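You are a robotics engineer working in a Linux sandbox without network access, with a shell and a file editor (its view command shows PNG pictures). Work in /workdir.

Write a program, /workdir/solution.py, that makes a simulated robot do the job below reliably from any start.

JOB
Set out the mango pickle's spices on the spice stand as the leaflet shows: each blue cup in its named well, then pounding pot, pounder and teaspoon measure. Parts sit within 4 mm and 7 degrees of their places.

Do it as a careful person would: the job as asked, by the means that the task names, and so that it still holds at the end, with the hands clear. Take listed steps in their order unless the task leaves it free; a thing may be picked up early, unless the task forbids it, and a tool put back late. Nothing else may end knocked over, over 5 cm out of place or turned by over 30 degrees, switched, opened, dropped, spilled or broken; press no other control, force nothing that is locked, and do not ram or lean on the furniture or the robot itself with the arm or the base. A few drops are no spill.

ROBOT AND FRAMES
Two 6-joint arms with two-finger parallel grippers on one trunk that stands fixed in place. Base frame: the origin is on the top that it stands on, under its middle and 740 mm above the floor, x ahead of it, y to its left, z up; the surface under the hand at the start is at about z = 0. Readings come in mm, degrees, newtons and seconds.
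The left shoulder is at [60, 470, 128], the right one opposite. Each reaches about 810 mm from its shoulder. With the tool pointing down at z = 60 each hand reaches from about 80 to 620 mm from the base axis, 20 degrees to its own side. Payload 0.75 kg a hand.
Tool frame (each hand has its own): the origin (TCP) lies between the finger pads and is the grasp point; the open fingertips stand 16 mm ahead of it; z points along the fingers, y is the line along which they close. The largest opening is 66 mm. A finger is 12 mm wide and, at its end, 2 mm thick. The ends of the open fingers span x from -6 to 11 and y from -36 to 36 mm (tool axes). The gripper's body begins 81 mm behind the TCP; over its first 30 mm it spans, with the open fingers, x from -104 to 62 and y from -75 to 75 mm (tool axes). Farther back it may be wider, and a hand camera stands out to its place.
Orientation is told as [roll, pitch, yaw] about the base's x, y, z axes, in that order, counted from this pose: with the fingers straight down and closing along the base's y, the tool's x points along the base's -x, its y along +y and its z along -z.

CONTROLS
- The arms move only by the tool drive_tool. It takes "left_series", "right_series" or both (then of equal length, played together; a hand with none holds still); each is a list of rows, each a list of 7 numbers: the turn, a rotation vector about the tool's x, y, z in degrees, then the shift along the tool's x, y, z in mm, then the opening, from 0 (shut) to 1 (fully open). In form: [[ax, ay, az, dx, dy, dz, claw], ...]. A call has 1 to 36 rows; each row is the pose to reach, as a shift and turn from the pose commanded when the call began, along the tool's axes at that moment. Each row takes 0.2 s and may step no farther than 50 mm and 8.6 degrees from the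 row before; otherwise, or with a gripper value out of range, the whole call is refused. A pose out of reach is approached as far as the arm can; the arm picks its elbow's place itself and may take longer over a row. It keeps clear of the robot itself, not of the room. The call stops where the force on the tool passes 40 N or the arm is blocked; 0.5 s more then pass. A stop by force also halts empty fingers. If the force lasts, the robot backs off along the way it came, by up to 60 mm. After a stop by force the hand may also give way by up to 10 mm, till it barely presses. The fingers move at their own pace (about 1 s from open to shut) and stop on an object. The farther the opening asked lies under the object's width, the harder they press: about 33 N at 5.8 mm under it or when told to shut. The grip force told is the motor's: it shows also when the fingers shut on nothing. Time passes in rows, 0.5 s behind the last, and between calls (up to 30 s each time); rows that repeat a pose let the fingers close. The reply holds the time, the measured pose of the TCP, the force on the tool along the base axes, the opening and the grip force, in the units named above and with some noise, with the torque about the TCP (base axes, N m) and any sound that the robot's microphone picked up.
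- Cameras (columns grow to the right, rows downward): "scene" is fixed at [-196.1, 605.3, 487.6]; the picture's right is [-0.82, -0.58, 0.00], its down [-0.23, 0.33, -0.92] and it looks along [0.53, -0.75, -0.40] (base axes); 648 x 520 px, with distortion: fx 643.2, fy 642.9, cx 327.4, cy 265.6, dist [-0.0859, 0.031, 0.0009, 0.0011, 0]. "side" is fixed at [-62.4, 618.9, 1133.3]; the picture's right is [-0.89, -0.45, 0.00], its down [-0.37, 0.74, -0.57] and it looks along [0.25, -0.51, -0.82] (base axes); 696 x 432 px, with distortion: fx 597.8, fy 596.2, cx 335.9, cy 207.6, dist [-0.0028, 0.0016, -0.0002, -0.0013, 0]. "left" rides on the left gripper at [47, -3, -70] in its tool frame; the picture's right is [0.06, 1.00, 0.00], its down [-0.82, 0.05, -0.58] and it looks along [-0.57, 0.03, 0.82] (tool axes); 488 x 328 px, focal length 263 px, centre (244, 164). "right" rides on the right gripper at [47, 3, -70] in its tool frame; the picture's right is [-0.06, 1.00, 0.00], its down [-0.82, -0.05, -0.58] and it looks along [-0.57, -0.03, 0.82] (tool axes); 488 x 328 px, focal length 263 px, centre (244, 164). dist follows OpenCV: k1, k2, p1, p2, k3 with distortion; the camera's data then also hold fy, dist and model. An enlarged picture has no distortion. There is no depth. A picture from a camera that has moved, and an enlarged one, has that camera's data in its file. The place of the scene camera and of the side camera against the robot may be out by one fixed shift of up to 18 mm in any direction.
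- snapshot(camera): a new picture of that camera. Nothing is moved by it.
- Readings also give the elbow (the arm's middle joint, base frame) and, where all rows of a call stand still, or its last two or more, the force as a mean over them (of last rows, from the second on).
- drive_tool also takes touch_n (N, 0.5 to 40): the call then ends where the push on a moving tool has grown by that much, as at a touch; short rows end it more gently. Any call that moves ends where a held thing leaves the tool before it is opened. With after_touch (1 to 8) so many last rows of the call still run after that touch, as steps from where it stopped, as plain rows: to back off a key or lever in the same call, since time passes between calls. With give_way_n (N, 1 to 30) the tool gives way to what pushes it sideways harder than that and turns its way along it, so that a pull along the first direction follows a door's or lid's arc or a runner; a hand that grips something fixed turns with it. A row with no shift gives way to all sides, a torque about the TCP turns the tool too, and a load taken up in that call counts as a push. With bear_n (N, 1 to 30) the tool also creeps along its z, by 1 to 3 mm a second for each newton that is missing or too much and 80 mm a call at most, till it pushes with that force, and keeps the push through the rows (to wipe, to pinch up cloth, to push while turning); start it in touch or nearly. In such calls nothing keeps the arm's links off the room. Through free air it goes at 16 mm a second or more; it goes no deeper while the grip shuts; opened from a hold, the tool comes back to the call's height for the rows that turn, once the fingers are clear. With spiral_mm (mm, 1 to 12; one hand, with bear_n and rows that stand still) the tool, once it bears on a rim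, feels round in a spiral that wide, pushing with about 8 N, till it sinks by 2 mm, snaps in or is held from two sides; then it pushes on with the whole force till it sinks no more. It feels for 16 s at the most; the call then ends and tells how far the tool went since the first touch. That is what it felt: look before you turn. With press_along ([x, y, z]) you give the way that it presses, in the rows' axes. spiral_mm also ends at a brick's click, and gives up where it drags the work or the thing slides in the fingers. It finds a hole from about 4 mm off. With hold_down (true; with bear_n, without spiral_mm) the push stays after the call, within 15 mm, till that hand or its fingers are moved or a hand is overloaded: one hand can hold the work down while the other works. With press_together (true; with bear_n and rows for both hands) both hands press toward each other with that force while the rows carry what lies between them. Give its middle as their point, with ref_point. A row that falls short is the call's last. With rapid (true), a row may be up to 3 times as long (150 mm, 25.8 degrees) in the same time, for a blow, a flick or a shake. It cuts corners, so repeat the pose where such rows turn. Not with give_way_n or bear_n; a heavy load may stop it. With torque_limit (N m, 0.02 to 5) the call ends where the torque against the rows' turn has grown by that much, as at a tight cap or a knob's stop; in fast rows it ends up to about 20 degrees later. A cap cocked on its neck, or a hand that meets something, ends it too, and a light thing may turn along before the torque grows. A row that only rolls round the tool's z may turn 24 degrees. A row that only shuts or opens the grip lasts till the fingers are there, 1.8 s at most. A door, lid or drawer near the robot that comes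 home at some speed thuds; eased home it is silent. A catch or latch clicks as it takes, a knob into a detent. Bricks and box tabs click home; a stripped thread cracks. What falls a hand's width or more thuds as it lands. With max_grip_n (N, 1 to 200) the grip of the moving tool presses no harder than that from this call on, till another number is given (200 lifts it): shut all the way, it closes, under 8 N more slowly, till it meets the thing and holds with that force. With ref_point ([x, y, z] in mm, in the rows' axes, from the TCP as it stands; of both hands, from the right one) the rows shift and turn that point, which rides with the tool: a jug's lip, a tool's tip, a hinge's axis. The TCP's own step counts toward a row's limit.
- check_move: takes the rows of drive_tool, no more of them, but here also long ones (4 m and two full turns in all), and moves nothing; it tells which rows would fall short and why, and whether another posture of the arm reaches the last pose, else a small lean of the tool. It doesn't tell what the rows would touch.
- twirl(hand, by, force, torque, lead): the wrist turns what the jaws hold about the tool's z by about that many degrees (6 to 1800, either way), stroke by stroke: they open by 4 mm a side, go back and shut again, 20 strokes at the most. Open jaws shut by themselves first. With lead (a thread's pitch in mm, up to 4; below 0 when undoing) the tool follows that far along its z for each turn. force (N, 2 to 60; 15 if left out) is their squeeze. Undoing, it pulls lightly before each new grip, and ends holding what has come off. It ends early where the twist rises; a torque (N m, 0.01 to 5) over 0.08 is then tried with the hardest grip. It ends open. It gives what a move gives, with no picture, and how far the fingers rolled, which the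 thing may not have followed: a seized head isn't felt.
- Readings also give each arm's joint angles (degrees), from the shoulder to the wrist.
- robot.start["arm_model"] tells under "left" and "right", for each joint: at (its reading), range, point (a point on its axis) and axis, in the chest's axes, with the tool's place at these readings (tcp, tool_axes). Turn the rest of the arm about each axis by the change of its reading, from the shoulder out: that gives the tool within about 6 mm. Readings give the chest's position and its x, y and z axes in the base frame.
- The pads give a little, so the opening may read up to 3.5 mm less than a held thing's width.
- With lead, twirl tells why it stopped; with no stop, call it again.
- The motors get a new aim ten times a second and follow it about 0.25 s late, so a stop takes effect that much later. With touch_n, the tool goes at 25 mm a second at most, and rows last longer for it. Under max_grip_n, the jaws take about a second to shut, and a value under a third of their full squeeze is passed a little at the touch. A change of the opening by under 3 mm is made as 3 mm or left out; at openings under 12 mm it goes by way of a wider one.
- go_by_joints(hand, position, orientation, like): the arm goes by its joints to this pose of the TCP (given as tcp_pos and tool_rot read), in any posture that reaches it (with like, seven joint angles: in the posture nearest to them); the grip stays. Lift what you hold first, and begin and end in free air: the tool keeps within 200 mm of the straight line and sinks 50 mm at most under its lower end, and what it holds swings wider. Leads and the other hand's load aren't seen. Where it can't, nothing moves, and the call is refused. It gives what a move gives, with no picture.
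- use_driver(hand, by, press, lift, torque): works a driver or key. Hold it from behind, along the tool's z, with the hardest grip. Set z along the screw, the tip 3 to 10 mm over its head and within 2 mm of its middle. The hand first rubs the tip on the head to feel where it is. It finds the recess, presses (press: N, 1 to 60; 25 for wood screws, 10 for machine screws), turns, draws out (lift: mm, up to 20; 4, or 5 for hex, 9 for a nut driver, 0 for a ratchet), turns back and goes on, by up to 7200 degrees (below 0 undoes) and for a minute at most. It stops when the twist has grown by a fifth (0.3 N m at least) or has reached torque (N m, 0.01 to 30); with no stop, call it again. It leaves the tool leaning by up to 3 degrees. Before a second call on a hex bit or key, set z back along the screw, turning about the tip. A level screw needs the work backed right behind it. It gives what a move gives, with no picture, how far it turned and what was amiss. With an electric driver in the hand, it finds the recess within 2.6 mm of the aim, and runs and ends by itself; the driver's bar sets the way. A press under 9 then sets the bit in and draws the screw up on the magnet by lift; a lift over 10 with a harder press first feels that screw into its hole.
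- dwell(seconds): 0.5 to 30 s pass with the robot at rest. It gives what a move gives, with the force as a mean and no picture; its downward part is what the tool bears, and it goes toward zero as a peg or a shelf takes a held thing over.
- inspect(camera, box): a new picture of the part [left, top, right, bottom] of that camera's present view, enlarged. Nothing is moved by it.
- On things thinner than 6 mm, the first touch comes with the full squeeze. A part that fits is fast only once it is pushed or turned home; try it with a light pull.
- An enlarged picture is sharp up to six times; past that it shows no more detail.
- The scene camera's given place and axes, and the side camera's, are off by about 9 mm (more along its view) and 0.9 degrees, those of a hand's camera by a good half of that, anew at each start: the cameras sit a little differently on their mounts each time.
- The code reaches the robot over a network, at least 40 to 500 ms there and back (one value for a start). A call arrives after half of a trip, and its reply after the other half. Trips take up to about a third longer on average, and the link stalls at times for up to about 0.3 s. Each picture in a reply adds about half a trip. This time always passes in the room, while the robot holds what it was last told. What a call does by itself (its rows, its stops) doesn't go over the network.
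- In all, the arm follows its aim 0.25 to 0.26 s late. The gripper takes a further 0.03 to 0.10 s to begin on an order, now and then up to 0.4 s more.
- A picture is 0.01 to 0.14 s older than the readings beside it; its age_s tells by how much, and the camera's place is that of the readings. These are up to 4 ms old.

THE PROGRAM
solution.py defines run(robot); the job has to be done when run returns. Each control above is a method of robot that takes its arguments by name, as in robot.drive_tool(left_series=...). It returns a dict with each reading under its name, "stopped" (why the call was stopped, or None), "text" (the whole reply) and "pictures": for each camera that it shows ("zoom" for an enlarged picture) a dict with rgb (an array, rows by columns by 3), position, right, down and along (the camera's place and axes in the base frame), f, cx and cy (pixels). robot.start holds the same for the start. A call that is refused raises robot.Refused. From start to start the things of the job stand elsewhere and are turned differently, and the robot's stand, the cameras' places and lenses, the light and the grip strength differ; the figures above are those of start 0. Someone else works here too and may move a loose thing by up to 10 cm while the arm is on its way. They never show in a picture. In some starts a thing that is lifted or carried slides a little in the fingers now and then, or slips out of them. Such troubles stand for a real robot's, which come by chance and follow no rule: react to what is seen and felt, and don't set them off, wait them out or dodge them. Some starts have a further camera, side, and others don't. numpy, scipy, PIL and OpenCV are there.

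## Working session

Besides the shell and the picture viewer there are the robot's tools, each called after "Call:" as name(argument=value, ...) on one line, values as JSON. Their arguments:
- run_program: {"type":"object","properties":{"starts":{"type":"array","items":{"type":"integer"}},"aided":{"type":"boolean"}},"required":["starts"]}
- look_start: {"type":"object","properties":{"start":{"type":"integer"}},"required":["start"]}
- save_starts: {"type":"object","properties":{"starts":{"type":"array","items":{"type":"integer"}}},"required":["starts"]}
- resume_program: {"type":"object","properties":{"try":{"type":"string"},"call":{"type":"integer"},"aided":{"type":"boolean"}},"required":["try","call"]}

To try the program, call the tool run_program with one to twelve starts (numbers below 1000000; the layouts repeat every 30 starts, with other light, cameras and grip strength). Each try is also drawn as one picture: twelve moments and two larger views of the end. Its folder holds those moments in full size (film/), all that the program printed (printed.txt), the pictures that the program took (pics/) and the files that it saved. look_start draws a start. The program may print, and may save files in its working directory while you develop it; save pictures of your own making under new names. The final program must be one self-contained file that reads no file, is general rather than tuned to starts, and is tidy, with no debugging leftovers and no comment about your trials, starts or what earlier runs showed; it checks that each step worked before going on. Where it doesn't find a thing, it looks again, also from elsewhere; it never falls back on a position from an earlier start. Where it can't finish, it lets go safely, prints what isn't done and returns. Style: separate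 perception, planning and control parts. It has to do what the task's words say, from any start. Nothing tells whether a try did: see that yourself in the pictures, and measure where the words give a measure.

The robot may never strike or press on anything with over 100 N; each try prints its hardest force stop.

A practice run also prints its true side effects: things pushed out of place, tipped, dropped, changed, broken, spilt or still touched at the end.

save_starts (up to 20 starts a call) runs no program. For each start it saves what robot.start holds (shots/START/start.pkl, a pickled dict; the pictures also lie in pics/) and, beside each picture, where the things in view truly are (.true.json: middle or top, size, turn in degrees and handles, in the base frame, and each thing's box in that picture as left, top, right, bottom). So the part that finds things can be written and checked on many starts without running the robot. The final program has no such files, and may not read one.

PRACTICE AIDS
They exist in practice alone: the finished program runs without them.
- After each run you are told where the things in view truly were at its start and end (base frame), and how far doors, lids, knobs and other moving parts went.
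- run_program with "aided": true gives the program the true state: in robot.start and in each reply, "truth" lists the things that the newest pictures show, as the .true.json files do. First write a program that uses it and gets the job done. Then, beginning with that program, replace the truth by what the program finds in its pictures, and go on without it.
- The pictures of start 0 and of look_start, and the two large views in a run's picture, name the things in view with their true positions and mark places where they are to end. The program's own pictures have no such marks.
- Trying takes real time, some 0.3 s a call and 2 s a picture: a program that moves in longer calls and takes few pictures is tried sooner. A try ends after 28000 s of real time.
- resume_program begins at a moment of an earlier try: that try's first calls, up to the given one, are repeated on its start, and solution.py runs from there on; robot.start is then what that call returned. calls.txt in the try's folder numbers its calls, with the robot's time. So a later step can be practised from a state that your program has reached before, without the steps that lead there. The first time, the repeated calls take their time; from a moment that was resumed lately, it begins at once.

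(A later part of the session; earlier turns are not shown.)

```bash
cd /workdir && ls && wc -l src/*.py && cat src/a_model.py src/b_calib.py
```

```text
build.py
dev
pics
runs
shots
solution.py
src
src_v1
src_v2
src_v3
src_v4
src_v5
start0
summary.py
view
  399 src/a_model.py
   89 src/b_calib.py
  243 src/c1_view.py
  213 src/c2_parts.py
  203 src/c3_scene.py
  263 src/d_plan.py
  169 src/e_control.py
  336 src/f_job.py
 1915 total
"""Set out the mango pickle's spices on the spice stand.

The hand cameras do all the seeing. The stand serves as a calibration target, so that
parts and hands are known in the *table frame*: origin on the table under the stand's
middle, x towards the stand's back, y to the left, z up. Lengths are mm, angles radians.

The file has five parts: models, calibration, perception, planning and control; the job
that ties them together comes last.
"""
import contextlib
import itertools
from dataclasses import dataclass, field

import cv2
import numpy as np
from scipy.ndimage import maximum_filter1d
from scipy.optimize import linear_sum_assignment
from scipy.spatial.transform import Rotation

# ======================================================================================
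# Models: rigid motions, the robot, the stand and the parts
# ======================================================================================

DEG = np.pi / 180
LYING = 90 * DEG  # the lean of a part on its side
DOWN = np.diag([-1.0, 1.0, -1.0])  # the tool's axes with the fingers straight down
inv = np.linalg.inv
norm = np.linalg.norm


def rigid(rotation=np.eye(3), position=(0, 0, 0)):
    """4x4 poses from rotations and positions; either may be a stack."""
    rotation, position = np.asarray(rotation, float), np.asarray(position, float)
    pose = np.zeros(np.broadcast_shapes(rotation.shape[:-2], position.shape[:-1]) + (4, 4))
    pose[..., :3, :3], pose[..., :3, 3], pose[..., 3, 3] = rotation, position, 1
    return pose


def turn(axis, angle):
    """Rotation matrices about axis 0, 1 or 2."""
    angle = np.asarray(angle, float)
    i, j = (axis + 1) % 3, (axis + 2) % 3
    rotation = np.zeros(angle.shape + (3, 3))
    rotation[..., axis, axis] = 1
    rotation[..., i, i] = rotation[..., j, j] = np.cos(angle)
    rotation[..., j, i], rotation[..., i, j] = np.sin(angle), -np.sin(angle)
    return rotation


def from_twist(twist):
    """Poses from (rotation vector, shift)."""
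    twist = np.asarray(twist, float)
    return rigid(Rotation.from_rotvec(twist[..., :3]).as_matrix(), twist[..., 3:])


def to_twist(pose):
    return np.concatenate([Rotation.from_matrix(pose[..., :3, :3]).as_rotvec(), pose[..., :3, 3]], -1)


def carry(pose, points):
    """Points (n, 3) as each of the poses places them."""
    return np.asarray(points, float) @ np.swapaxes(pose[..., :3, :3], -1, -2) + pose[..., None, :3, 3]


def shifted(pose, shift):
    return rigid(position=shift) @ pose


def raised(pose, height):
    return shifted(pose, (0, 0, height))


def wrap(angle):
    return (angle + np.pi) % (2 * np.pi) - np.pi


def upright(position, yaw=0.0):
    return rigid(turn(2, yaw), position)


def yaw_of(pose):
    return np.arctan2(-pose[..., 0, 1], pose[..., 1, 1])


def lean_of(pose):
    """The angle between a part's axis and the vertical."""
    return np.arccos(np.clip(pose[..., 2, 2], -1, 1))


def toppled(pose):
    return lean_of(pose) > 60 * DEG


def angle_between(first, second):
    return norm(to_twist(inv(first) @ second)[:3])


def tool_pose(position, yaw, pitch=0.0, roll=0.0):
    return rigid(turn(2, yaw) @ turn(1, pitch) @ turn(0, roll) @ DOWN, position)


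def tool_angles(pose):
    """Yaw, pitch and roll of a tool pose."""
    return Rotation.from_matrix(pose[..., :3, :3] @ DOWN).as_euler("ZYX")


def ring(centre, radius, count):
    """Points and anticlockwise tangents of a level circle."""
    angle = np.arange(count) * 2 * np.pi / count
    cos, sin, zero = np.cos(angle), np.sin(angle), np.zeros(count)
    return np.asarray(centre) + radius * np.c_[cos, sin, zero], np.c_[-sin, cos, zero]


def line(start, end, count):
    """Points and tangents of a segment, without its ends."""
    start, end = np.asarray(start, float), np.asarray(end, float)
    share = np.arange(1, count + 1)[:, None] / (count + 1)
    return start + share * (end - start), np.tile((end - start) / norm(end - start), (count, 1))


def join(pieces):
    """Concatenate tuples of arrays column by column."""
    return tuple(np.concatenate(column) for column in zip(*pieces))


def lattice(*axes):
    return np.array(list(itertools.product(*axes)), float)


# ---- The arms ------------------------------------------------------------------------

HANDS = ("left", "right")
SIDE = {"left": 1, "right": -1}
SHOULDER = {hand: np.array([60.0, 470.0 * side, 128.0]) for hand, side in SIDE.items()}
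UPPER_ARM, FOREARM, HAND_LENGTH = np.array([60.0, 0.0, 300.0]), 300.0, 200.0
WRIST_TO_TOOL = np.array([[0.0, 0.0, 1.0], [0.0, 1.0, 0.0], [-1.0, 0.0, 0.0]])
FULL_OPENING = 66.0
PAD = np.array([2.0, 0.0, 8.0])  # midway between the pads, where they bite, tool frame
FINGERTIP = np.array([3.0, 0.0, 16.0])  # midway between the fingers' ends, tool frame
WALL_LINE = np.array([(-275.0, -473.0), (-225.0, -550.0), (-190.0, -570.0)])  # the upper arm stays left of it


def forward_kinematics(hand, joints):
    """The tool's pose in the base frame for six joint angles, counted as on the right arm."""
    q = np.moveaxis(np.asarray(joints), -1, 0)
    upper = turn(2, q[0]) @ turn(1, q[1])
    fore = upper @ turn(1, q[2] - np.pi / 2)
    axes = fore @ turn(0, q[3]) @ turn(1, q[4]) @ turn(0, q[5]) @ WRIST_TO_TOOL
    wrist = SHOULDER[hand] + upper @ UPPER_ARM + FOREARM * fore[..., 0]
    return rigid(axes, wrist + HAND_LENGTH * axes[..., 2])


def wrist_from_shoulder(hand, pose):
    return pose[..., :3, 3] - HAND_LENGTH * pose[..., :3, 2] - SHOULDER[hand]


def lean_limit(hand, waist, stand):
    """The shoulder angle down to which the upper arm may lean back and keep off the wall and its sill."""
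    waists, leans = np.arange(-180, 181, 3) * DEG, np.arange(0, -70, -0.25) * DEG
    outwards = np.c_[np.cos(waists), np.sin(waists), 0 * waists][:, None]
    tops = carry(inv(stand), SHOULDER[hand] + UPPER_ARM[2] * np.sin(leans)[:, None] * outwards)
    clear = np.cumprod(tops[..., 1] > np.interp(tops[..., 0], *WALL_LINE.T), 1).sum(1)
    return np.interp(waist, waists, leans[np.maximum(clear - 1, 0)])


def within_reach(hand, pose, stand, span=596.0):
    """Poses moved level, if need be, till the wrist is neither too far from the shoulder nor too near."""
    wrist = wrist_from_shoulder(hand, pose)
    radius, height = norm(wrist[..., :2], axis=-1), wrist[..., 2]
    elbow = turn(1, lean_limit(hand, np.arctan2(wrist[..., 1], wrist[..., 0]), stand)) @ UPPER_ARM
    nearest = elbow[..., 0] + np.sqrt(np.maximum(FOREARM ** 2 - (height - elbow[..., 2]) ** 2, 0))
    share = np.clip(radius, nearest, np.sqrt(span ** 2 - height ** 2)) / radius
    return shifted(pose, (share - 1)[..., None] * wrist * [1, 1, 0])


def inverse_kinematics(hand, pose):
    """The elbow-up joint angles for tool poses in the base frame."""
    wrist = wrist_from_shoulder(hand, pose)
    upper, crook = norm(UPPER_ARM), np.arctan2(UPPER_ARM[0], UPPER_ARM[2])
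    span = np.clip(norm(wrist, axis=-1), 20, upper + FOREARM - 0.01)
    waist = np.arctan2(wrist[..., 1], wrist[..., 0])
    shoulder = (np.arctan2(norm(wrist[..., :2], axis=-1), wrist[..., 2]) - crook
                - np.arccos((upper ** 2 + span ** 2 - FOREARM ** 2) / (2 * upper * span)))
    elbow = np.pi + crook - np.arccos((upper ** 2 + FOREARM ** 2 - span ** 2) / (2 * upper * FOREARM))
    fore = turn(2, waist) @ turn(1, shoulder + elbow - np.pi / 2)
    rest = np.swapaxes(fore, -1, -2) @ pose[..., :3, :3] @ WRIST_TO_TOOL.T
    return np.stack([waist, shoulder, elbow, np.arctan2(rest[..., 1, 0], -rest[..., 2, 0]),
                     np.arccos(np.clip(rest[..., 0, 0], -1, 1)),
                     np.arctan2(rest[..., 0, 1], rest[..., 0, 2])], -1)


def gravity_load(joints):
    """The weight's torque on each joint, in rough proportion."""
    q = np.moveaxis(np.asarray(joints), -1, 0)
    dip = q[1] + q[2] - np.pi / 2
    wrist = 0.25 * (np.cos(dip) * np.cos(q[4]) - np.sin(dip) * np.sin(q[4]) * np.cos(q[3]))
    elbow = 0.6 * np.cos(dip) + wrist
    return np.stack([0 * dip, np.sin(q[1] + 0.2) + elbow, elbow, 0 * dip, wrist, 0 * dip], -1)


# A finger's cross-sections: z, its span in x, its span in y beyond half the opening.
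FINGER_SECTIONS = np.array([[16, -2, 8.2, 0, 2.3], [-14, -12.7, 14.3, 3, 14.8], [-33, -20, 19, 5, 23],
                            [-42, -28, 27, 6, 26], [-52, -28, 27, 6, 26], [-70, -20, 20, 6, 26]])


def finger_corners(opening, side, depths):
    """Corners of one finger's cross-sections at these tool z."""
    table = FINGER_SECTIONS[::-1]
    back, front, inner, outer = (np.interp(depths, table[:, 0], table[:, k]) for k in range(1, 5))
    return np.concatenate([np.c_[x, side * (opening / 2 + y), depths]
                           for x in (back, (back + front) / 2, front) for y in (inner, outer)])


# ---- The stand -----------------------------------------------------------------------

SPICES = ("turmeric", "chilli", "hing", "mustard", "salt")
ORDER = SPICES + ("pot", "pounder", "spoon")  # the leaflet's steps
BOARD_TOP, STAND_TOP = 8.0, 40.0
BOARD_HALF, STAND_HALF = np.array([120.0, 330.0]), np.array([102.0, 134.0])
WELL_FLOOR, HOLE_FLOOR, PEG_TOP = 30.0, 18.0, 50.0
POT_WELL, POUNDER_HOLE = np.array([-32.0, 0.0]), np.array([-78.0, 78.0])
SPOKE = {name: (2 - k) * 42 * DEG for k, name in enumerate(SPICES)}
WELLS = {name: POT_WELL + 96 * np.array([np.cos(a), np.sin(a)]) for name, a in SPOKE.items()}
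PEGS = lattice((-87.5, -68.5), (-117, -57))
PEG_HALF = np.array([2.5, 5.0])
WOOD, WHITE = np.array([160.0, 100.0, 60.0]), np.array([215.0, 215.0, 212.0])
LABEL_COLOUR = dict(zip(SPICES, np.array([[235.0, 195, 70], [205, 80, 60], [225, 222, 180],
                                          [70, 65, 45], [235, 235, 235]])))

# Where each part's foot belongs. A cup's label lies on its -x side, the spoon's bowl on its +x side.
PLACES = {name: upright([*WELLS[name], WELL_FLOOR]) for name in SPICES}
PLACES["pot"] = upright([*POT_WELL, WELL_FLOOR])
PLACES["pounder"] = upright([*POUNDER_HOLE, HOLE_FLOOR])
PLACES["spoon"] = upright([-78.0, -66.5, STAND_TOP], 90 * DEG)


def rectangle(half, z):
    """Corners of a level rectangle about the origin, anticlockwise."""
    return np.c_[np.array([[-1, -1], [1, -1], [1, 1], [-1, 1]]) * half, np.full(4, z)]


def label_corners(name):
    spoke = upright([*POT_WELL, 0], SPOKE[name])
    return carry(spoke, rectangle((6.55, 20.1), STAND_TOP) + [59.3, 0, 0])


# ---- The parts -----------------------------------------------------------------------

class Turned:
    """A solid of revolution standing on the origin, given by (radius, height) pairs."""

    def __init__(self, profile, material=None, bore=0.0):
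        self.radii, self.heights = np.array(profile, float).T
        self.radius, self.height = self.radii.max(), self.heights[-1]
        self.material, self.hollow = material, bore
        self.skin = np.concatenate([ring((0, 0, z), r, 16)[0] for r, z in profile])
        # points that show the part's material (weight above zero) or its contents (below zero)
        self.side_probes = self._wall(np.linspace(0.05, 0.95, 5))
        self.probes = self._wall(np.linspace(0.25, 0.95, 4))
        if bore:
            points = np.vstack([ring((0, 0, self.height), bore + 0.5, 24)[0], ring((0, 0, self.height - 3), 10, 6)[0]])
            self.probes = points, np.repeat([1.0, -1.0], [24, 6])

    def _wall(self, levels):
        heights = levels * self.height
        points = np.vstack([ring((0, 0, z), np.interp(z, self.heights, self.radii) - 1, 10)[0] for z in heights])
        return points, np.ones(len(points))

    def distance(self, points):
        """Roughly how far points lie outside the solid; negative inside."""
        z = points[..., 2]
        radial = norm(points[..., :2], axis=-1) - np.interp(z, self.heights, self.radii)
        return corner_distance(radial, np.maximum(-z, z - self.height))

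    def creases(self, eye):
        """Points and tangents that may lie on the outline as seen from the eye."""
        pieces = [ring((0, 0, z), r, int(2.4 * r) + 12) for r, z in zip(self.radii, self.heights)]
        bearing, reach = np.arctan2(eye[1], eye[0]), max(norm(eye[:2]), 1e-6)
        for r0, r1, z0, z1 in zip(self.radii, self.radii[1:], self.heights, self.heights[1:]):
            cosine = (r0 - (z0 - eye[2]) * (r1 - r0) / (z1 - z0)) / reach
            if abs(cosine) < 1 and z1 - z0 > 4:
                for angle in bearing + np.arccos(cosine) * np.array([-1, 1]):
                    cos, sin = np.cos(angle), np.sin(angle)
                    pieces.append(line((r0 * cos, r0 * sin, z0), (r1 * cos, r1 * sin, z1), int((z1 - z0) / 2.5)))
        return join(pieces)

    def mouth(self):
        """The inner edge of the rim."""
        return ring((0, 0, self.height), self.hollow, 60)

    def hulls(self):
        """Convex pieces that together cover the solid."""
        return [self.skin[k:k + 32] for k in range(0, len(self.skin) - 16, 16)]


class Spoon:
    """The teaspoon measure, lying along x about its middle with the bowl at +x."""
    BOWL = Turned([(14.2, 0), (15, 1), (15, 16)], bore=12.45)
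    BOWL_AT = np.array([44.5, 0.0, 0.0])
    HANDLE_AT, HANDLE_HALF, ROUNDING = np.array([-14.0, 0.0, 8.0]), np.array([45.5, 6.0, 8.0]), 1.3
    radius, height, material, hollow = 60.0, 16.0, "pale wood", 0.0

    def __init__(self):
        self.handle = self.HANDLE_AT + lattice(*[(-1, 1)] * 3) * self.HANDLE_HALF
        self.skin = np.vstack([self.BOWL.skin + self.BOWL_AT,
                               self.HANDLE_AT + lattice(np.linspace(-1, 1, 8), (-1, 1), (-1, 1)) * self.HANDLE_HALF])
        points = np.vstack([lattice(np.linspace(-56, 22, 5), (-4, 4), (14,)), ring(self.BOWL_AT + [0, 0, 13], 13, 8)[0],
                            lattice((-50, -10), (-17, 17), (7,))])
        self.probes = points, np.repeat([1.0, -1.0], [18, 4])

    def distance(self, points):
        return np.minimum(self.BOWL.distance(points - self.BOWL_AT),
                          box_distance(points - self.HANDLE_AT, self.HANDLE_HALF - self.ROUNDING) - self.ROUNDING)

    def creases(self, eye):
        points, tangents = self.BOWL.creases(eye - self.BOWL_AT)
        pieces = [(points + self.BOWL_AT, tangents)]
        core = self.HANDLE_AT + lattice(*[(-1, 1)] * 3) * (self.HANDLE_HALF - self.ROUNDING)
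        for start, end in itertools.combinations(core, 2):
            if np.count_nonzero(start != end) == 1:
                across = np.cross(end - start, eye - start)
                across *= self.ROUNDING / (norm(across) + 1e-9)
                pieces += [line(start + k * across, end + k * across, 24 if start[0] != end[0] else 6) for k in (-1, 1)]
        return join(pieces)

    def mouth(self):
        points, tangents = self.BOWL.mouth()
        return points + self.BOWL_AT, tangents

    def hulls(self):
        return [self.BOWL.skin + self.BOWL_AT, self.handle]


def corner_distance(first, second):
    """Distance to the meet of two half spaces at right angles, from the distance to each."""
    return np.hypot(np.maximum(first, 0), np.maximum(second, 0)) + np.minimum(np.maximum(first, second), 0)


def box_distance(points, half):
    beyond = np.abs(points) - half
    return norm(np.maximum(beyond, 0), axis=-1) + np.minimum(beyond.max(-1), 0)


CUP = Turned([(23.4, 0), (24.85, 1.5), (24.85, 35.8)], "blue", bore=23.2)
POT = Turned([(26, 0), (27, 1), (27, 11.5), (25, 16), (25, 41), (28, 49.2), (27.3, 50)], "brass")
POUNDER = Turned([(7, 0), (11, 4), (11, 23), (7, 39.5), (6.9, 87), (9.5, 93), (9.5, 101.8), (5.8, 106)], "brass")
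HOLDER = Turned([(20, 0), (20, 20)])  # the pounder's socket on the work board
SPOON = Spoon()

# How each is held: the point between the pads, the width there, and the squeeze in N.
GRASPS = {CUP: ((0, 0, 25.5), 50.0, 18.0), POT: ((0, 0, 42), 55.0, 33.0),
          POUNDER: ((0, 0, 96), 19.0, 33.0), SPOON: ((-28, 0, 12), 12.0, 33.0)}
SHAPES = {**dict.fromkeys(SPICES, CUP), "pot": POT, "pounder": POUNDER, "spoon": SPOON}


def on_stand(spots):
    return (np.abs(spots) < STAND_HALF).all(-1)


def support_height(spots, well_radius=7):
    """The height of what a part stands on at these spots (n, 2); it drops into a well within the radius."""
    height = np.where((np.abs(spots) < BOARD_HALF + 10).all(-1), BOARD_TOP, 0)
    height = np.where(on_stand(spots), STAND_TOP, height)
    for name in ORDER[:-1]:
        height = np.where(norm(spots - PLACES[name][:2, 3], axis=-1) < well_radius, PLACES[name][2, 3], height)
    return height


def tipped(shape, lean):
    """A part's pose when it leans towards x, with its middle over the origin and its lowest point level with it."""
    pose = rigid(turn(1, lean)) @ rigid(position=(0, 0, -shape.height / 2))
    return raised(pose, -carry(pose, shape.skin)[:, 2].min())


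def reversed_ends(shape, pose):
    """The pose of a lying part with its foot where its top was."""
    return pose @ rigid(turn(0, np.pi), (0, 0, shape.height))


def sunk(shape, pose):
    """Whether a part at this pose would reach into what it stands on."""
    skin = carry(pose, shape.skin)
    lowest = skin[skin[:, 2].argmin()]
    return lowest[2] < support_height(lowest[:2], 27) - 5


def unsteady(shape, pose):
    """Whether a part at this pose is tilted or raised, or stands across an edge."""
    return (lean_of(pose) > 3 * DEG or pose[2, 3] > support_height(pose[:2, 3]) + 4
            or np.ptp(support_height(carry(pose, shape.skin)[:, :2], 0)) > 0)


def seat_depth(shape, pose):
    """How deep a part at this pose sits in a well, in a socket or between the pegs."""
    if on_stand(pose[:2, 3]):
        brim = PEG_TOP if shape is SPOON else STAND_TOP
    else:
        brim = BOARD_TOP + HOLDER.height if shape is POUNDER else 0
    return max(brim - pose[2, 3], 0) if lean_of(pose) < 20 * DEG else 0


# ======================================================================================
# Calibration: where the hands and their cameras truly are
# ======================================================================================

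class Calibration:
    """A Kalman filter over the stand's place and the errors in both arms' readings."""
    ARM_SPREAD = {"joints": np.array([1.0, 0.7, 0.7, 3.0, 3.0, 3.0]) * DEG,
                  "flex": np.array([0.01, 0.5, 0.7, 0.01, 1.5, 0.01]) * DEG,
                  "base": np.array([5.0, 5.0, 4.0]),
                  "mount": np.r_[[0.5 * DEG] * 3, 5.0, 4.0, 6.0],
                  "local": np.r_[[0.15 * DEG] * 3, 0.7, 0.7, 0.9]}
    LOCAL_RANGE = 15 * DEG  # joint travel over which the local error is renewed

    def __init__(self, mounts):
        self.nominal_mount = mounts
        self.slots, spread = {"stand": slice(0, 3)}, [300.0, 300.0, 30 * DEG]
        for hand, (key, values) in itertools.product(HANDS, self.ARM_SPREAD.items()):
            self.slots[hand, key] = slice(len(spread), len(spread) + len(values))
            spread += list(values)
        self.spread = np.array(spread)
        self.state, self.covariance = np.zeros(len(spread)), np.diag(self.spread ** 2)
        self.posture = {}

    def stand(self, state=None):
        """The table frame in the base frame."""
        x, y, yaw = (self.state if state is None else state)[self.slots["stand"]]
        return upright((x, y, 0), yaw)

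    def seed_stand(self, pose):
        self.state[self.slots["stand"]] = *pose[:2, 3], yaw_of(pose)

    def mount(self, hand, state=None):
        """The camera in the tool frame."""
        state = self.state if state is None else state
        return self.nominal_mount[hand] @ from_twist(state[self.slots[hand, "mount"]])

    def tool(self, hand, reading, state=None):
        """The tool's true pose in the table frame for a pose as the robot reads it."""
        state = self.state if state is None else state
        offsets, flex, base, local = (state[self.slots[hand, key]] for key in ("joints", "flex", "base", "local"))
        joints = inverse_kinematics(hand, reading)
        pose = forward_kinematics(hand, joints + offsets + flex * gravity_load(joints))
        pose = rigid(from_twist(local)[:3, :3] @ pose[..., :3, :3], pose[..., :3, 3] + base + local[3:])
        return inv(self.stand(state)) @ pose

    def camera(self, hand, reading, state=None):
        return self.tool(hand, reading, state) @ self.mount(hand, state)

    def reading_for(self, hand, pose):
        """What the robot has to read for the tool to be truly at this pose."""
        reading = self.stand() @ pose
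        for _ in range(4):
            reading = reading @ inv(self.tool(hand, reading)) @ pose
        return reading

    def note_posture(self, hand, reading):
        """Let the local error fade as the arm leaves the posture where it was measured."""
        joints = inverse_kinematics(hand, reading)
        travel = norm((joints - self.posture.get(hand, joints)) * [1, 1, 1, 0.5, 0.5, 0.3])
        self.posture[hand] = joints
        keep = np.ones(len(self.state))
        keep[self.slots[hand, "local"]] = np.exp(-travel / self.LOCAL_RANGE)
        self.state *= keep
        self.covariance = self.covariance * np.outer(keep, keep) + np.diag((1 - keep ** 2) * self.spread ** 2)

    def _linearise(self, predict, state):
        pose, steps = predict(state), 1e-4 * self.spread
        moved = np.array([predict(state + step) for step in np.diag(steps)])
        return pose, to_twist(inv(pose) @ moved).T / steps

    def expect(self, predict):
        """The pose that predict(state) gives at present, and its information matrix."""
        pose, jacobian = self._linearise(predict, self.state)
        return pose, inv(jacobian @ self.covariance @ jacobian.T + np.eye(6) * 1e-9)

    def update(self, predict, fit):
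        """Take in a fit of the pose that predict(state) models."""
        state = self.state
        for _ in range(3):
            pose, jacobian = self._linearise(predict, state)
            prior = jacobian @ self.covariance @ jacobian.T
            gain = self.covariance @ jacobian.T @ inv(np.eye(6) + fit.information @ prior)
            miss = to_twist(inv(fit.pose) @ pose) + jacobian @ (self.state - state)
            state = self.state - gain @ (fit.information @ miss + fit.gradient)
        self.state = state
        self.covariance = self.covariance - gain @ fit.information @ jacobian @ self.covariance
        self.covariance = (self.covariance + self.covariance.T) / 2
```

```bash
cd /workdir && cat src/c1_view.py src/c2_parts.py
```

```text
# ======================================================================================
# Perception: fitting the models to the hand cameras' pictures
# ======================================================================================

class View:
    """One picture of a hand camera, with the readings that go with it."""

    def __init__(self, hand, picture, reading, opening):
        self.hand, self.reading, self.opening = hand, reading, opening
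        self.rgb = cv2.GaussianBlur(picture["rgb"].astype(np.float32), (0, 0), 0.6)
        self.focal, self.centre = picture["f"], np.array([picture["cx"], picture["cy"]]) - 0.5
        self.frame = np.pad(np.ones(np.subtract(self.rgb.shape[:2], 4), np.uint8), 2)
        self.free = self.frame  # the pixels that the fingers leave free
        self.pose = None  # the camera in the table frame
        self.tint = self.materials = None

    def project(self, pose, points):
        """Pixels of an object's points, for its pose in the camera's frame."""
        local = carry(pose, points)
        return self.centre + self.focal * local[..., :2] / np.maximum(local[..., 2:], 1.0)

    def pixels(self, points):
        """Pixels of points in the table frame."""
        return self.project(inv(self.pose), points)

    def ground(self, pixels, height):
        """Where the rays through these pixels meet a level plane."""
        rays = np.c_[(pixels - self.centre) / self.focal, np.ones(len(pixels))] @ self.pose[:3, :3].T
        return self.pose[:3, 3] + rays * (height - self.pose[2, 3]) / np.minimum(rays[:, 2:], -1e-3)

    def cover(self, pose, hulls, margin):
        """The pixels that these convex bodies cover, grown by a margin in mm."""
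        mask = np.zeros_like(self.frame)
        for hull in hulls:
            depth = carry(pose, hull)[:, 2]
            if depth.min() > 1:
                outline = cv2.convexHull(self.project(pose, hull).round().astype(np.int32))
                cv2.fillConvexPoly(mask, outline, 1)
                cv2.polylines(mask, [outline], True, 1, 1 + int(2 * margin * self.focal / depth.max()))
        return mask

    def free_of(self, parts, margin=3.0):
        """The pixels that show neither the fingers nor these parts."""
        free = self.free.copy()
        for part in parts:
            free[self.cover(inv(self.pose) @ part.pose, part.shape.hulls(), margin) > 0] = 0
        return free

    def mask_fingers(self, mount):
        hulls = [finger_corners(self.opening, side, FINGER_SECTIONS[k:k + 2, 0])
                 for side in (-1, 1) for k in range(len(FINGER_SECTIONS) - 1)]
        self.free = self.frame & ~self.cover(inv(mount), hulls, 1.0)


def sample(image, pixels, interpolation=cv2.INTER_LINEAR):
    """An image's values at pixels (..., 2); zero outside it."""
    flat = np.clip(pixels.reshape(-1, 2), -9999, 9999).astype(np.float32)
    grid = np.resize(flat, (len(flat) // 1024 + 1, 1024, 2))
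    values = cv2.remap(image, grid, None, interpolation)
    return values.reshape(-1, *image.shape[2:])[:len(flat)].reshape(pixels.shape[:-1] + image.shape[2:])


def shows(mask, pixels):
    return sample(mask, pixels, cv2.INTER_NEAREST) > 0


def edge_set(curve, step=(0, 0, 0), weight=1.0):
    """Model edges: points, tangents, the colour change towards the tangent's right, weights."""
    points, tangents = curve
    return points, tangents, np.tile(np.asarray(step, float), (len(points), 1)), np.full(len(points), weight)


def find_edges(image, pixels, normals, steps, reach):
    """Offset along each normal to the best matching edge, and how clear that edge is (0 to 1)."""
    offsets = np.arange(-reach - 1, reach + 1.01, 0.5)
    probes = pixels[:, None] + offsets[:, None] * normals[:, None]
    sideways = normals[:, None, ::-1] * [1, -1]
    profile = sum(sample(image, probes + k * sideways) for k in (-1, 0, 1)) / 3
    level = np.maximum(profile.mean(1, keepdims=True), 20)
    profile = level * (profile / level) ** 2.2 / 2.2  # undo the camera's gamma
    slope, offsets = profile[:, 2:] - profile[:, :-2], offsets[1:-1]
    size = norm(steps, axis=1, keepdims=True)
    score = np.where(size > 0, np.einsum("nsc,nc->ns", slope, steps / (size + 1e-9)), norm(slope, axis=2))
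    rows, peak = np.arange(len(pixels)), np.argmax((score * np.exp(-0.5 * (offsets / reach) ** 2))[:, 1:-1], 1) + 1
    for _ in range(2):
        uphill = np.argmax([score[rows, peak + k] for k in (-1, 0, 1)], 0) - 1
        peak = np.clip(peak + uphill, 1, len(offsets) - 2)
    before, top, after = (score[rows, peak + k] for k in (-1, 0, 1))
    offset = offsets[peak] + 0.5 * np.clip(0.5 * (before - after) / np.minimum(before - 2 * top + after, -1e-6), -1, 1)
    return offset, np.where((top >= before) & (top >= after) & (top > 5), np.clip(top / 25, 0, 1), 0)


@dataclass
class Fit:
    """A pose in the camera's frame, with what the picture alone tells about it."""
    pose: np.ndarray
    information: np.ndarray
    gradient: np.ndarray
    seen: float  # the summed weight of the model edges in view
    matched: float  # and of those that the picture bears out

    @property
    def support(self):
        return self.matched / max(self.seen, 1.0)


def fit_edges(view, image, free, model, pose, prior, reaches, tolerance=1.0):
    """Move a model's edges onto the picture's, searching less far each round.

    model(eye) gives the edges to be seen from a point in the model's frame;
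    prior is the expected pose with its information matrix.
    """
    fit = Fit(pose, np.zeros((6, 6)), np.zeros(6), 0.0, 0.0)
    for reach in reaches:
        edges = model(inv(pose)[:3, 3])
        pixels = view.project(pose, edges[0])
        normals = (view.project(pose, edges[0] + 0.1 * edges[1]) - pixels)[:, ::-1] * [-1, 1]
        normals /= norm(normals, axis=1, keepdims=True) + 1e-12
        inside = np.all([shows(free, pixels + k * reach * normals) for k in (-1, 0, 1)], 0)
        if inside.sum() < 6:
            continue
        points, steps, weights, normals = edges[0][inside], edges[2][inside], edges[3][inside], normals[inside]
        offsets, clarity = find_edges(image, pixels[inside], normals, steps, reach)
        found = pixels[inside] + offsets[:, None] * normals
        for _ in range(4):
            local = carry(pose, points)
            miss = ((view.project(pose, points) - found) * normals).sum(1)
            pull = np.c_[normals, -(normals * local[:, :2]).sum(1) / local[:, 2]] * view.focal / local[:, 2:]
            pull = pull @ pose[:3, :3]
            jacobian = np.c_[np.cross(points, pull), pull]
            trust = weights * clarity / (1 + (miss / (0.25 * reach)) ** 2) / (0.3 * reach) ** 2
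            fit = Fit(pose, jacobian.T @ (trust[:, None] * jacobian), jacobian.T @ (trust * miss),
                      weights.sum(), weights[(clarity > 0) & (np.abs(miss) < tolerance)].sum())
            gradient = fit.gradient + prior[1] @ to_twist(inv(prior[0]) @ pose)
            pose = pose @ from_twist(-np.linalg.solve(fit.information + prior[1], gradient))
    return fit


# ---- The fingers tell how the camera sits on the hand ---------------------------------

def nominal_mount(picture, reading):
    axes = Rotation.from_matrix(np.transpose([picture["right"], picture["down"], picture["along"]]))
    return inv(reading) @ rigid(axes.as_matrix(), picture["position"])


def fit_fingers(view, prior):
    """The tool's pose in the camera's frame, from the fingers' outlines."""
    outline = [((14.26, 14.8, -14), (8.1, 2.17, 15.95), 14), ((7, 0, 16.2), (-1.75, -0.15, 15.9), 5),
               ((-1.75, -0.15, 15.9), (-16.25, 3.9, -24), 14)]
    pieces = []
    for side, (start, end, count) in itertools.product((-1, 1), outline):
        points, tangents = line(*((np.array([start, end]) + [0, view.opening / 2, 0]) * [1, side, 1]), count)
        pieces.append(edge_set((points, side * tangents), (1, 1, 1)))
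    fits = [fit_edges(view, view.rgb, view.frame, lambda eye: join(pieces), shifted(prior[0], shift), prior,
                      (30, 20, 20, 12, 12, 8, 5, 3, 2)) for shift in lattice((0, -7, 7), (0, -9, 9), (0,))]
    return max(fits, key=lambda fit: fit.matched)


# ---- The stand -----------------------------------------------------------------------

def polygon_edges(corners, counts, step, weight=1.0):
    return [edge_set(line(start, end, count), step, weight)
            for start, end, count in zip(corners, np.roll(corners, -1, 0), itertools.cycle(counts))]


def _printed_edges():
    pieces = [edge_set(ring((*POT_WELL, STAND_TOP), 29.2, 48), weight=0.2),
              edge_set(ring((*POUNDER_HOLE, STAND_TOP), 12.8, 24), weight=0.2)]
    for name in SPICES:
        pieces += polygon_edges(label_corners(name), (4, 13), WOOD - LABEL_COLOUR[name])
        pieces.append(edge_set(ring((*WELLS[name], STAND_TOP), 26.4, 48), weight=0.2))
    return join(pieces)


PRINTED_EDGES = _printed_edges()


def stand_edges(eye):
    """The labels, the wells, the stand's outline against the work board, and the pegs' tops if near."""
    pieces, corners = [PRINTED_EDGES], rectangle(STAND_HALF, STAND_TOP)
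    for start, end in zip(corners, np.roll(corners, -1, 0)):
        facing = np.cross(end - start, [0, 0, 1]) @ (eye - start) / (norm(end - start) * eye[2])
        if not 0 < facing < 0.25:  # at a glancing angle the stand's side mirrors the board
            drop = [0, 0, BOARD_TOP - STAND_TOP] if facing > 0 else 0
            pieces.append(edge_set(line(start + drop, end + drop, 40), WHITE - WOOD, 0.5))
    for peg in PEGS[norm(np.c_[PEGS, np.full(4, PEG_TOP)] - eye, axis=1) < 125]:
        pieces += polygon_edges(rectangle(PEG_HALF - 0.3, PEG_TOP - 0.4) + [*peg, 0], (3, 7), (0.2, -1, 0.5))
    return join(pieces)


def fit_stand(view, free, pose, prior):
    return fit_edges(view, view.rgb, free, stand_edges, pose, prior, (10, 8, 5, 3, 2, 2))


class StandFinder:
    """Finds the stand in a picture from above, where the camera's pose is only roughly known."""
    CELL = 2.0

    def __init__(self):
        plan = np.full((130, 166, 3), WHITE, np.float32)
        plan[:5] = plan[-5:] = WOOD
        middle = np.array(plan.shape[1::-1]) / 2 - 0.5
        labels = [(label_corners(name), LABEL_COLOUR[name]) for name in SPICES]
        for corners, colour in [(rectangle(STAND_HALF, 0), WOOD)] + labels:
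            outline = np.round(16 * (corners[:, 1::-1] / self.CELL + middle)).astype(np.int32)
            cv2.fillConvexPoly(plan, outline, colour.tolist(), shift=4)
        self.templates = {}
        for degrees in range(-12, 13, 3):
            turned = cv2.warpAffine(plan, cv2.getRotationMatrix2D(middle, degrees, 1), plan.shape[1::-1],
                                    borderMode=cv2.BORDER_REPLICATE)
            self.templates[degrees * DEG] = self._contrast(turned, np.ones(plan.shape[:2]))

    def _contrast(self, image, known):
        logs, known = np.log(image + 10), known.astype(np.float32)[..., None]
        layers = np.dstack([logs.mean(2), -2 * np.diff(logs, axis=2)]) * known
        fine, broad = (cv2.GaussianBlur(layers, (0, 0), width / self.CELL)
                       / (cv2.GaussianBlur(known, (0, 0), width / self.CELL)[..., None] + 1e-4) for width in (2.5, 9))
        return np.tanh(4 * (fine - broad) * known)

    def _match(self, view, free, pose, span):
        """The stand's pose in the camera's frame, sought in the plane of its top as pose has it."""
        size = np.array(self.templates[0].shape[:2])
        xs, ys = ((np.arange(n) - (n - 1) / 2) * self.CELL for n in size + 2 * int(span / self.CELL))
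        pixels = view.project(pose, np.stack(np.broadcast_arrays(xs[:, None], ys, STAND_TOP), -1))
        plan = self._contrast(sample(view.rgb, pixels), shows(free, pixels))
        scores = np.array([cv2.matchTemplate(plan, template, cv2.TM_CCORR) for template in self.templates.values()])
        best, *cell = np.unravel_index(scores.argmax(), scores.shape)
        shift = (cell - (np.array(scores.shape[1:]) - 1) / 2) * self.CELL
        return pose @ upright((*shift, 0), list(self.templates)[best])

    def find(self, view, free, pose, span):
        """The best fit within span of the expected pose, or None."""
        best, loose = None, np.diag([100.0] * 3 + [1e-3] * 3)
        for lean in sorted(lattice((0, 4, -4), (0, 4, -4), (0,)), key=norm):
            start = self._match(view, free, from_twist(np.r_[lean * DEG, 0, 0, 0]) @ pose, span)
            fit = fit_stand(view, free, start, (start, loose))
            if fit.matched > 70 and fit.support > (best.support if best else 0.55):
                best = fit
                if best.support > 0.7:
                    break
        return best


# ---- The parts -----------------------------------------------------------------------

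SPICE_TINT = dict(zip(SPICES, np.array([[0.33, 2.2], [0.89, 0.7], [-0.01, 0.08], [0.02, 0.35], [-0.01, -0.04]])))
BOARD_PROBES = lattice(np.arange(-112, 113, 8), np.r_[-322:-150:8, 154:323:8], (BOARD_TOP,))


def board_colours(view):
    """Unclipped colours of the white work board, scaled to a brightness of one."""
    pixels = view.pixels(BOARD_PROBES)
    colours = sample(view.rgb, pixels)[shows(view.free, pixels)]
    low, high = colours.min(1), colours.max(1)
    colours = colours[(high < 245) & (high > 100) & (low > 0.45 * high)]
    return colours / colours.mean(1, keepdims=True)


def ramp(value, low, high):
    return np.clip((value - low) / (high - low), 0, 1).astype(np.float32)


def tint_view(view, white):
    """Give the view its white-balanced log colour ratios, and from them a map of each material."""
    view.tint = -np.diff(np.log(view.rgb / white + 8), axis=2).astype(np.float32)
    red, yellow = view.tint[..., 0], view.tint[..., 1]
    warm = ramp(red, 0.03, 0.11) * ramp(view.rgb[..., 0], 15, 35)
    view.materials = {"blue": ramp(-red - yellow, 0.15, 0.55) * ramp(view.rgb[..., 2], 30, 60),
                      "brass": ramp(yellow - red, 0.14, 0.36) * warm,
                      "pale wood": ramp(yellow - 1.2 * red, -0.01, 0.1) * warm}


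def outline(shape, eye):
    """Points and tangents of a shape's outline from the eye, with the outside to their right."""
    points, tangents = shape.creases(eye)
    sight = (eye - points) / norm(eye - points, axis=1, keepdims=True)
    right = np.cross(tangents, sight)
    size = norm(right, axis=1, keepdims=True)
    rays = points[:, None] + np.r_[-100:-12:4, -12:12:1, 12:100:4][:, None] * sight[:, None]
    inside = [shape.distance(rays + side * 0.25 * (right / (size + 1e-9))[:, None]).min(1) < 0 for side in (-1, 1)]
    keep = (inside[0] != inside[1]) & (size[:, 0] > 0.1)
    return points[keep], (tangents * np.where(inside[0], 1, -1)[:, None])[keep]


def near_lip(shape, eye):
    """The inner edge of the rim on the eye's side, with the opening to its right."""
    points, tangents = shape.mouth()
    near = (np.cross(tangents, [0, 0, 1]) * (eye - points)).sum(1) > -6
    return points[near], -tangents[near]


def fit_part(view, free, shape, pose, information, strict):
    """How well a part's outline is made out near a pose (0 if too poorly), how much of it, and the fitted pose.

    The outline is fitted first to the map of its material, then finely to the colours.
    """
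    hidden = 0 if shape is SPOON else seat_depth(shape, pose)

    def edges(eye, step):
        pieces = [edge_set(outline(shape, eye), step)]
        if shape is CUP and eye[2] > shape.height:
            pieces.append(edge_set(near_lip(shape, eye), step, 0.5))
        elif shape is SPOON and not any(step) and eye[2] > shape.height:
            pieces.append(edge_set(shape.mouth(), (1, 1, 1), 0.5))
        columns = join(pieces)
        return tuple(column[columns[0][:, 2] > hidden - 1] for column in columns)

    start = inv(view.pose) @ pose
    prior = start, information + np.diag([0, 0, 0 if shape is SPOON else 1e8, 0, 0, 0])
    reach = np.clip(6 * view.focal / norm(start[:3, 3]), 5, 16)
    material = np.dstack([100 + 80 * cv2.GaussianBlur(view.materials[shape.material], (0, 0), 0.8)] * 3)
    rough = fit_edges(view, material, free, lambda eye: edges(eye, (-1, -1, -1)), start, prior,
                      [reach] + [r for r in (11, 7) if r < reach] + [4, 3], 2.0)
    fine = fit_edges(view, view.rgb, free, lambda eye: edges(eye, (1, 0, -1) if shape is CUP else (0, 0, 0)),
                     rough.pose, prior, (2.5, 2))
    # seen from above, the pounder's shaft mirrors its surroundings and is missing from the map
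    support = min(rough.support + (0.35 if shape is POUNDER and not strict else 0), 1.2 * fine.support)
    share = fine.seen / max(edges(inv(start)[:3, 3], (0, 0, 0))[3].sum(), 1)
    good = support > 0.6 and support * share > (0.45 if strict else 0.33)
    return good * (support + fine.support) / 2, fine.matched, view.pose @ fine.pose


def best_fit(view, free, shape, guesses, strict=False):
    """The part's pose from the best of these (pose, information), or None.

    The first guess is the likely one; any other has to fit well, clearly better, and explain about as much.
    """
    best, bar, least = None, 0.0, 0.0
    for rank, (pose, information) in enumerate(guesses):
        score, matched, pose = fit_part(view, free, shape, pose, information, strict)
        if score > bar and matched > least and (rank == 0 or not sunk(shape, pose)):
            best, bar = pose, score + 0.08 * (rank == 0)
        if rank == 0:
            least = 0.8 * matched
        bar = max(bar, 0.7)
        if bar > 0.92:
            break
    return best


def spread_information(turns, shifts):
    """Information matrix for these standard deviations, in degrees and mm."""
    return np.diag(1 / np.r_[np.multiply(turns, DEG), shifts] ** 2)


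def resting_guesses(shape, pose, handled):
    """Where a free part may be: level on its support near this pose or, if that is in doubt, tilted."""
    spot, tip = carry(pose, [(0, 0, shape.height / 2)])[0, :2], tipped(shape, LYING * toppled(pose))
    level, axes = upright((*spot, support_height(spot)), yaw_of(pose)) @ tip, np.kron(np.eye(2), tip[:3, :3])
    firm = axes.T @ spread_information((1, 1, 8), (6, 6, 2)) @ axes
    yield level, firm
    if toppled(pose):
        yield reversed_ends(shape, level), firm
    if handled or unsteady(shape, pose):
        loose = spread_information((8, 8, 8), (6, 6, 5))
        yield pose, loose
        for tilt in ((15, 0), (-15, 0), (0, 15), (0, -15)):
            yield raised(level, 4.5) @ from_twist([*np.multiply(tilt, DEG), 0, 0, 0, 0]), loose


def held_guesses(tool, grip):
    """Where a held part may be: it can slide and swing only between the pads."""
    axes = grip[:3, :3]
    to_pads = np.block([[axes, 0 * axes], [np.cross(grip[:3, 3] - PAD, axes.T).T, axes]])
    yield tool @ grip, to_pads.T @ spread_information((1, 3, 1), (3, 0.7, 3)) @ to_pads
    for swing, x, z in ((0, 0, 6), (0, 6, 0), (0, -6, 0), (10, 0, 2), (-10, 0, 2), (22, 0, 2), (-22, 0, 2)):
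        slide = rigid(turn(1, swing * DEG), PAD + [x, 0, z]) @ rigid(position=-PAD)
        yield tool @ slide @ grip, to_pads.T @ spread_information((1.5, 8, 1.5), (4, 0.7, 4)) @ to_pads


def straightened(shape, pose):
    """The pose set upright about the grasp point, if it leans no more than a fit may err."""
    point = np.array(GRASPS[shape][0], float)
    level = upright(carry(pose, [point])[0], yaw_of(pose)) @ rigid(position=-point)
    return level if lean_of(pose) < 3 * DEG else pose


def in_range(view, points):
    """Whether points are near enough, and seen steeply enough, for a good fit."""
    sight = view.pose[:3, 3] - points
    return (norm(sight, axis=-1) < 460) & (norm(sight[..., :2], axis=-1) < 1.4 * sight[..., 2] + 45)


def likely_poses(view, free, shape, count, lean):
    """Poses with this lean at which the shape's probes fall on its material, the best first."""
    material = cv2.dilate(view.materials[shape.material] * free, np.ones((3, 3)))
    middle = shape.radius if lean else shape.height / 2
    scale = view.focal / (view.pose[2, 3] - middle - BOARD_TOP)
    stride = int(np.clip(2 * scale, 2, 6))
    near = cv2.distanceTransform((material < 0.7).astype(np.uint8), cv2.DIST_L2, 3) < shape.hollow * scale + 2
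    seeds = np.argwhere(near[::stride, ::stride])[:, ::-1] * float(stride)
    spots = view.ground(seeds, middle + BOARD_TOP)[:, :2]
    for _ in range(2):
        spots = view.ground(seeds, support_height(spots)[:, None] + middle)[:, :2]
    spots = spots[(spots[:, 0] < 175) & in_range(view, np.c_[spots, np.full(len(spots), middle + BOARD_TOP)])]
    if not len(spots):
        return []
    yaws = np.arange(0, 360, 5 if shape is SPOON or lean else 360) * DEG
    places = upright(np.c_[spots, support_height(spots)][:, None], yaws).reshape(-1, 4, 4)
    evidence = np.where(free > 0, material - 0.5, 0).astype(np.float32)
    tip, (points, weights) = tipped(shape, lean), shape.side_probes if lean else shape.probes
    scores = sample(evidence, view.project(inv(view.pose) @ places, carry(tip, points))) @ weights
    best = []
    while len(best) < count and scores.max() > 0.2 * np.abs(weights).sum():
        best.append(places[scores.argmax()])
        scores[norm(places[:, :2, 3] - best[-1][:2, 3], axis=1) < 20] = 0
    return [place @ tip for place in best]


def spice_tint(view, free, pose):
    """The median tint of what is in the cup at this pose, or None if too little of it shows."""
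    cup = inv(view.pose) @ pose
    if inv(cup)[2, 3] < CUP.height:
        return None
    mouth = cv2.erode(view.cover(cup, [ring((0, 0, CUP.height), 21, 24)[0]], 0), np.ones((3, 3)))
    heap = view.cover(cup, [ring((0, 0, 26), 16, 24)[0]], 0) & mouth & free
    heap = (heap > 0) & (view.materials["blue"] < 0.3)
    tints = view.tint[heap & (view.rgb.max(2) < 247)]
    if len(tints) >= max(60, 0.1 * heap.sum()):
        return np.median(tints, 0)
    burnt_out = heap.sum() >= 60 and np.median(view.rgb[heap], 0).min() > 170
    return SPICE_TINT["salt"] if burnt_out else None


class Label:
    """The evidence for where round a cup its label sits, by direction in the table frame."""
    BEARINGS = np.arange(360) * DEG
    ARC, HEIGHTS = 94.5 * DEG, np.linspace(20.5, 26.5, 5)

    def __init__(self):
        self.evidence, self.doubt = np.zeros(360), np.pi

    def add(self, view, free, pose):
        normals = np.c_[np.cos(self.BEARINGS), np.sin(self.BEARINGS), np.zeros(360)]
        local = CUP.radius * normals[:, None] + self.HEIGHTS[:, None] * [0, 0, 1]
        points = carry(pose @ upright((0, 0, 0), -yaw_of(pose)), local)
        pixels, sight = view.pixels(points), view.pose[:3, 3] - points[:, 2]
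        distance = norm(sight, axis=1)
        detail = (normals * sight).sum(1) / distance * view.focal / distance  # pixels per mm of wall
        bare, level = sample(view.materials["blue"], pixels).mean(1), sample(view.rgb, pixels)[..., 2].mean(1)
        bare *= ramp(level / (maximum_filter1d(level * bare, 21, mode="wrap") + 1), 0.5, 0.9)  # a label may be dark
        self.evidence += np.clip(detail - 0.25, 0, None) ** 2 * shows(free, pixels).all(1) * (1 - 2 * bare)

    def estimate(self, expected):
        """The label's likeliest bearing, and how far off that may be."""
        within = np.abs(wrap(self.BEARINGS[:, None] - self.BEARINGS)) <= self.ARC / 2
        score = within @ self.evidence
        good = score > score.max() - 0.2
        middle = self.BEARINGS[np.argmax(within @ good + good)]
        offsets = wrap(self.BEARINGS[good] - middle)
        doubt = np.ptp(offsets) / 2
        if doubt > 10 * DEG and good[round(expected / DEG) % 360]:
            return expected, doubt
        return middle + np.median(offsets[np.abs(offsets) < np.pi / 2]), doubt
```

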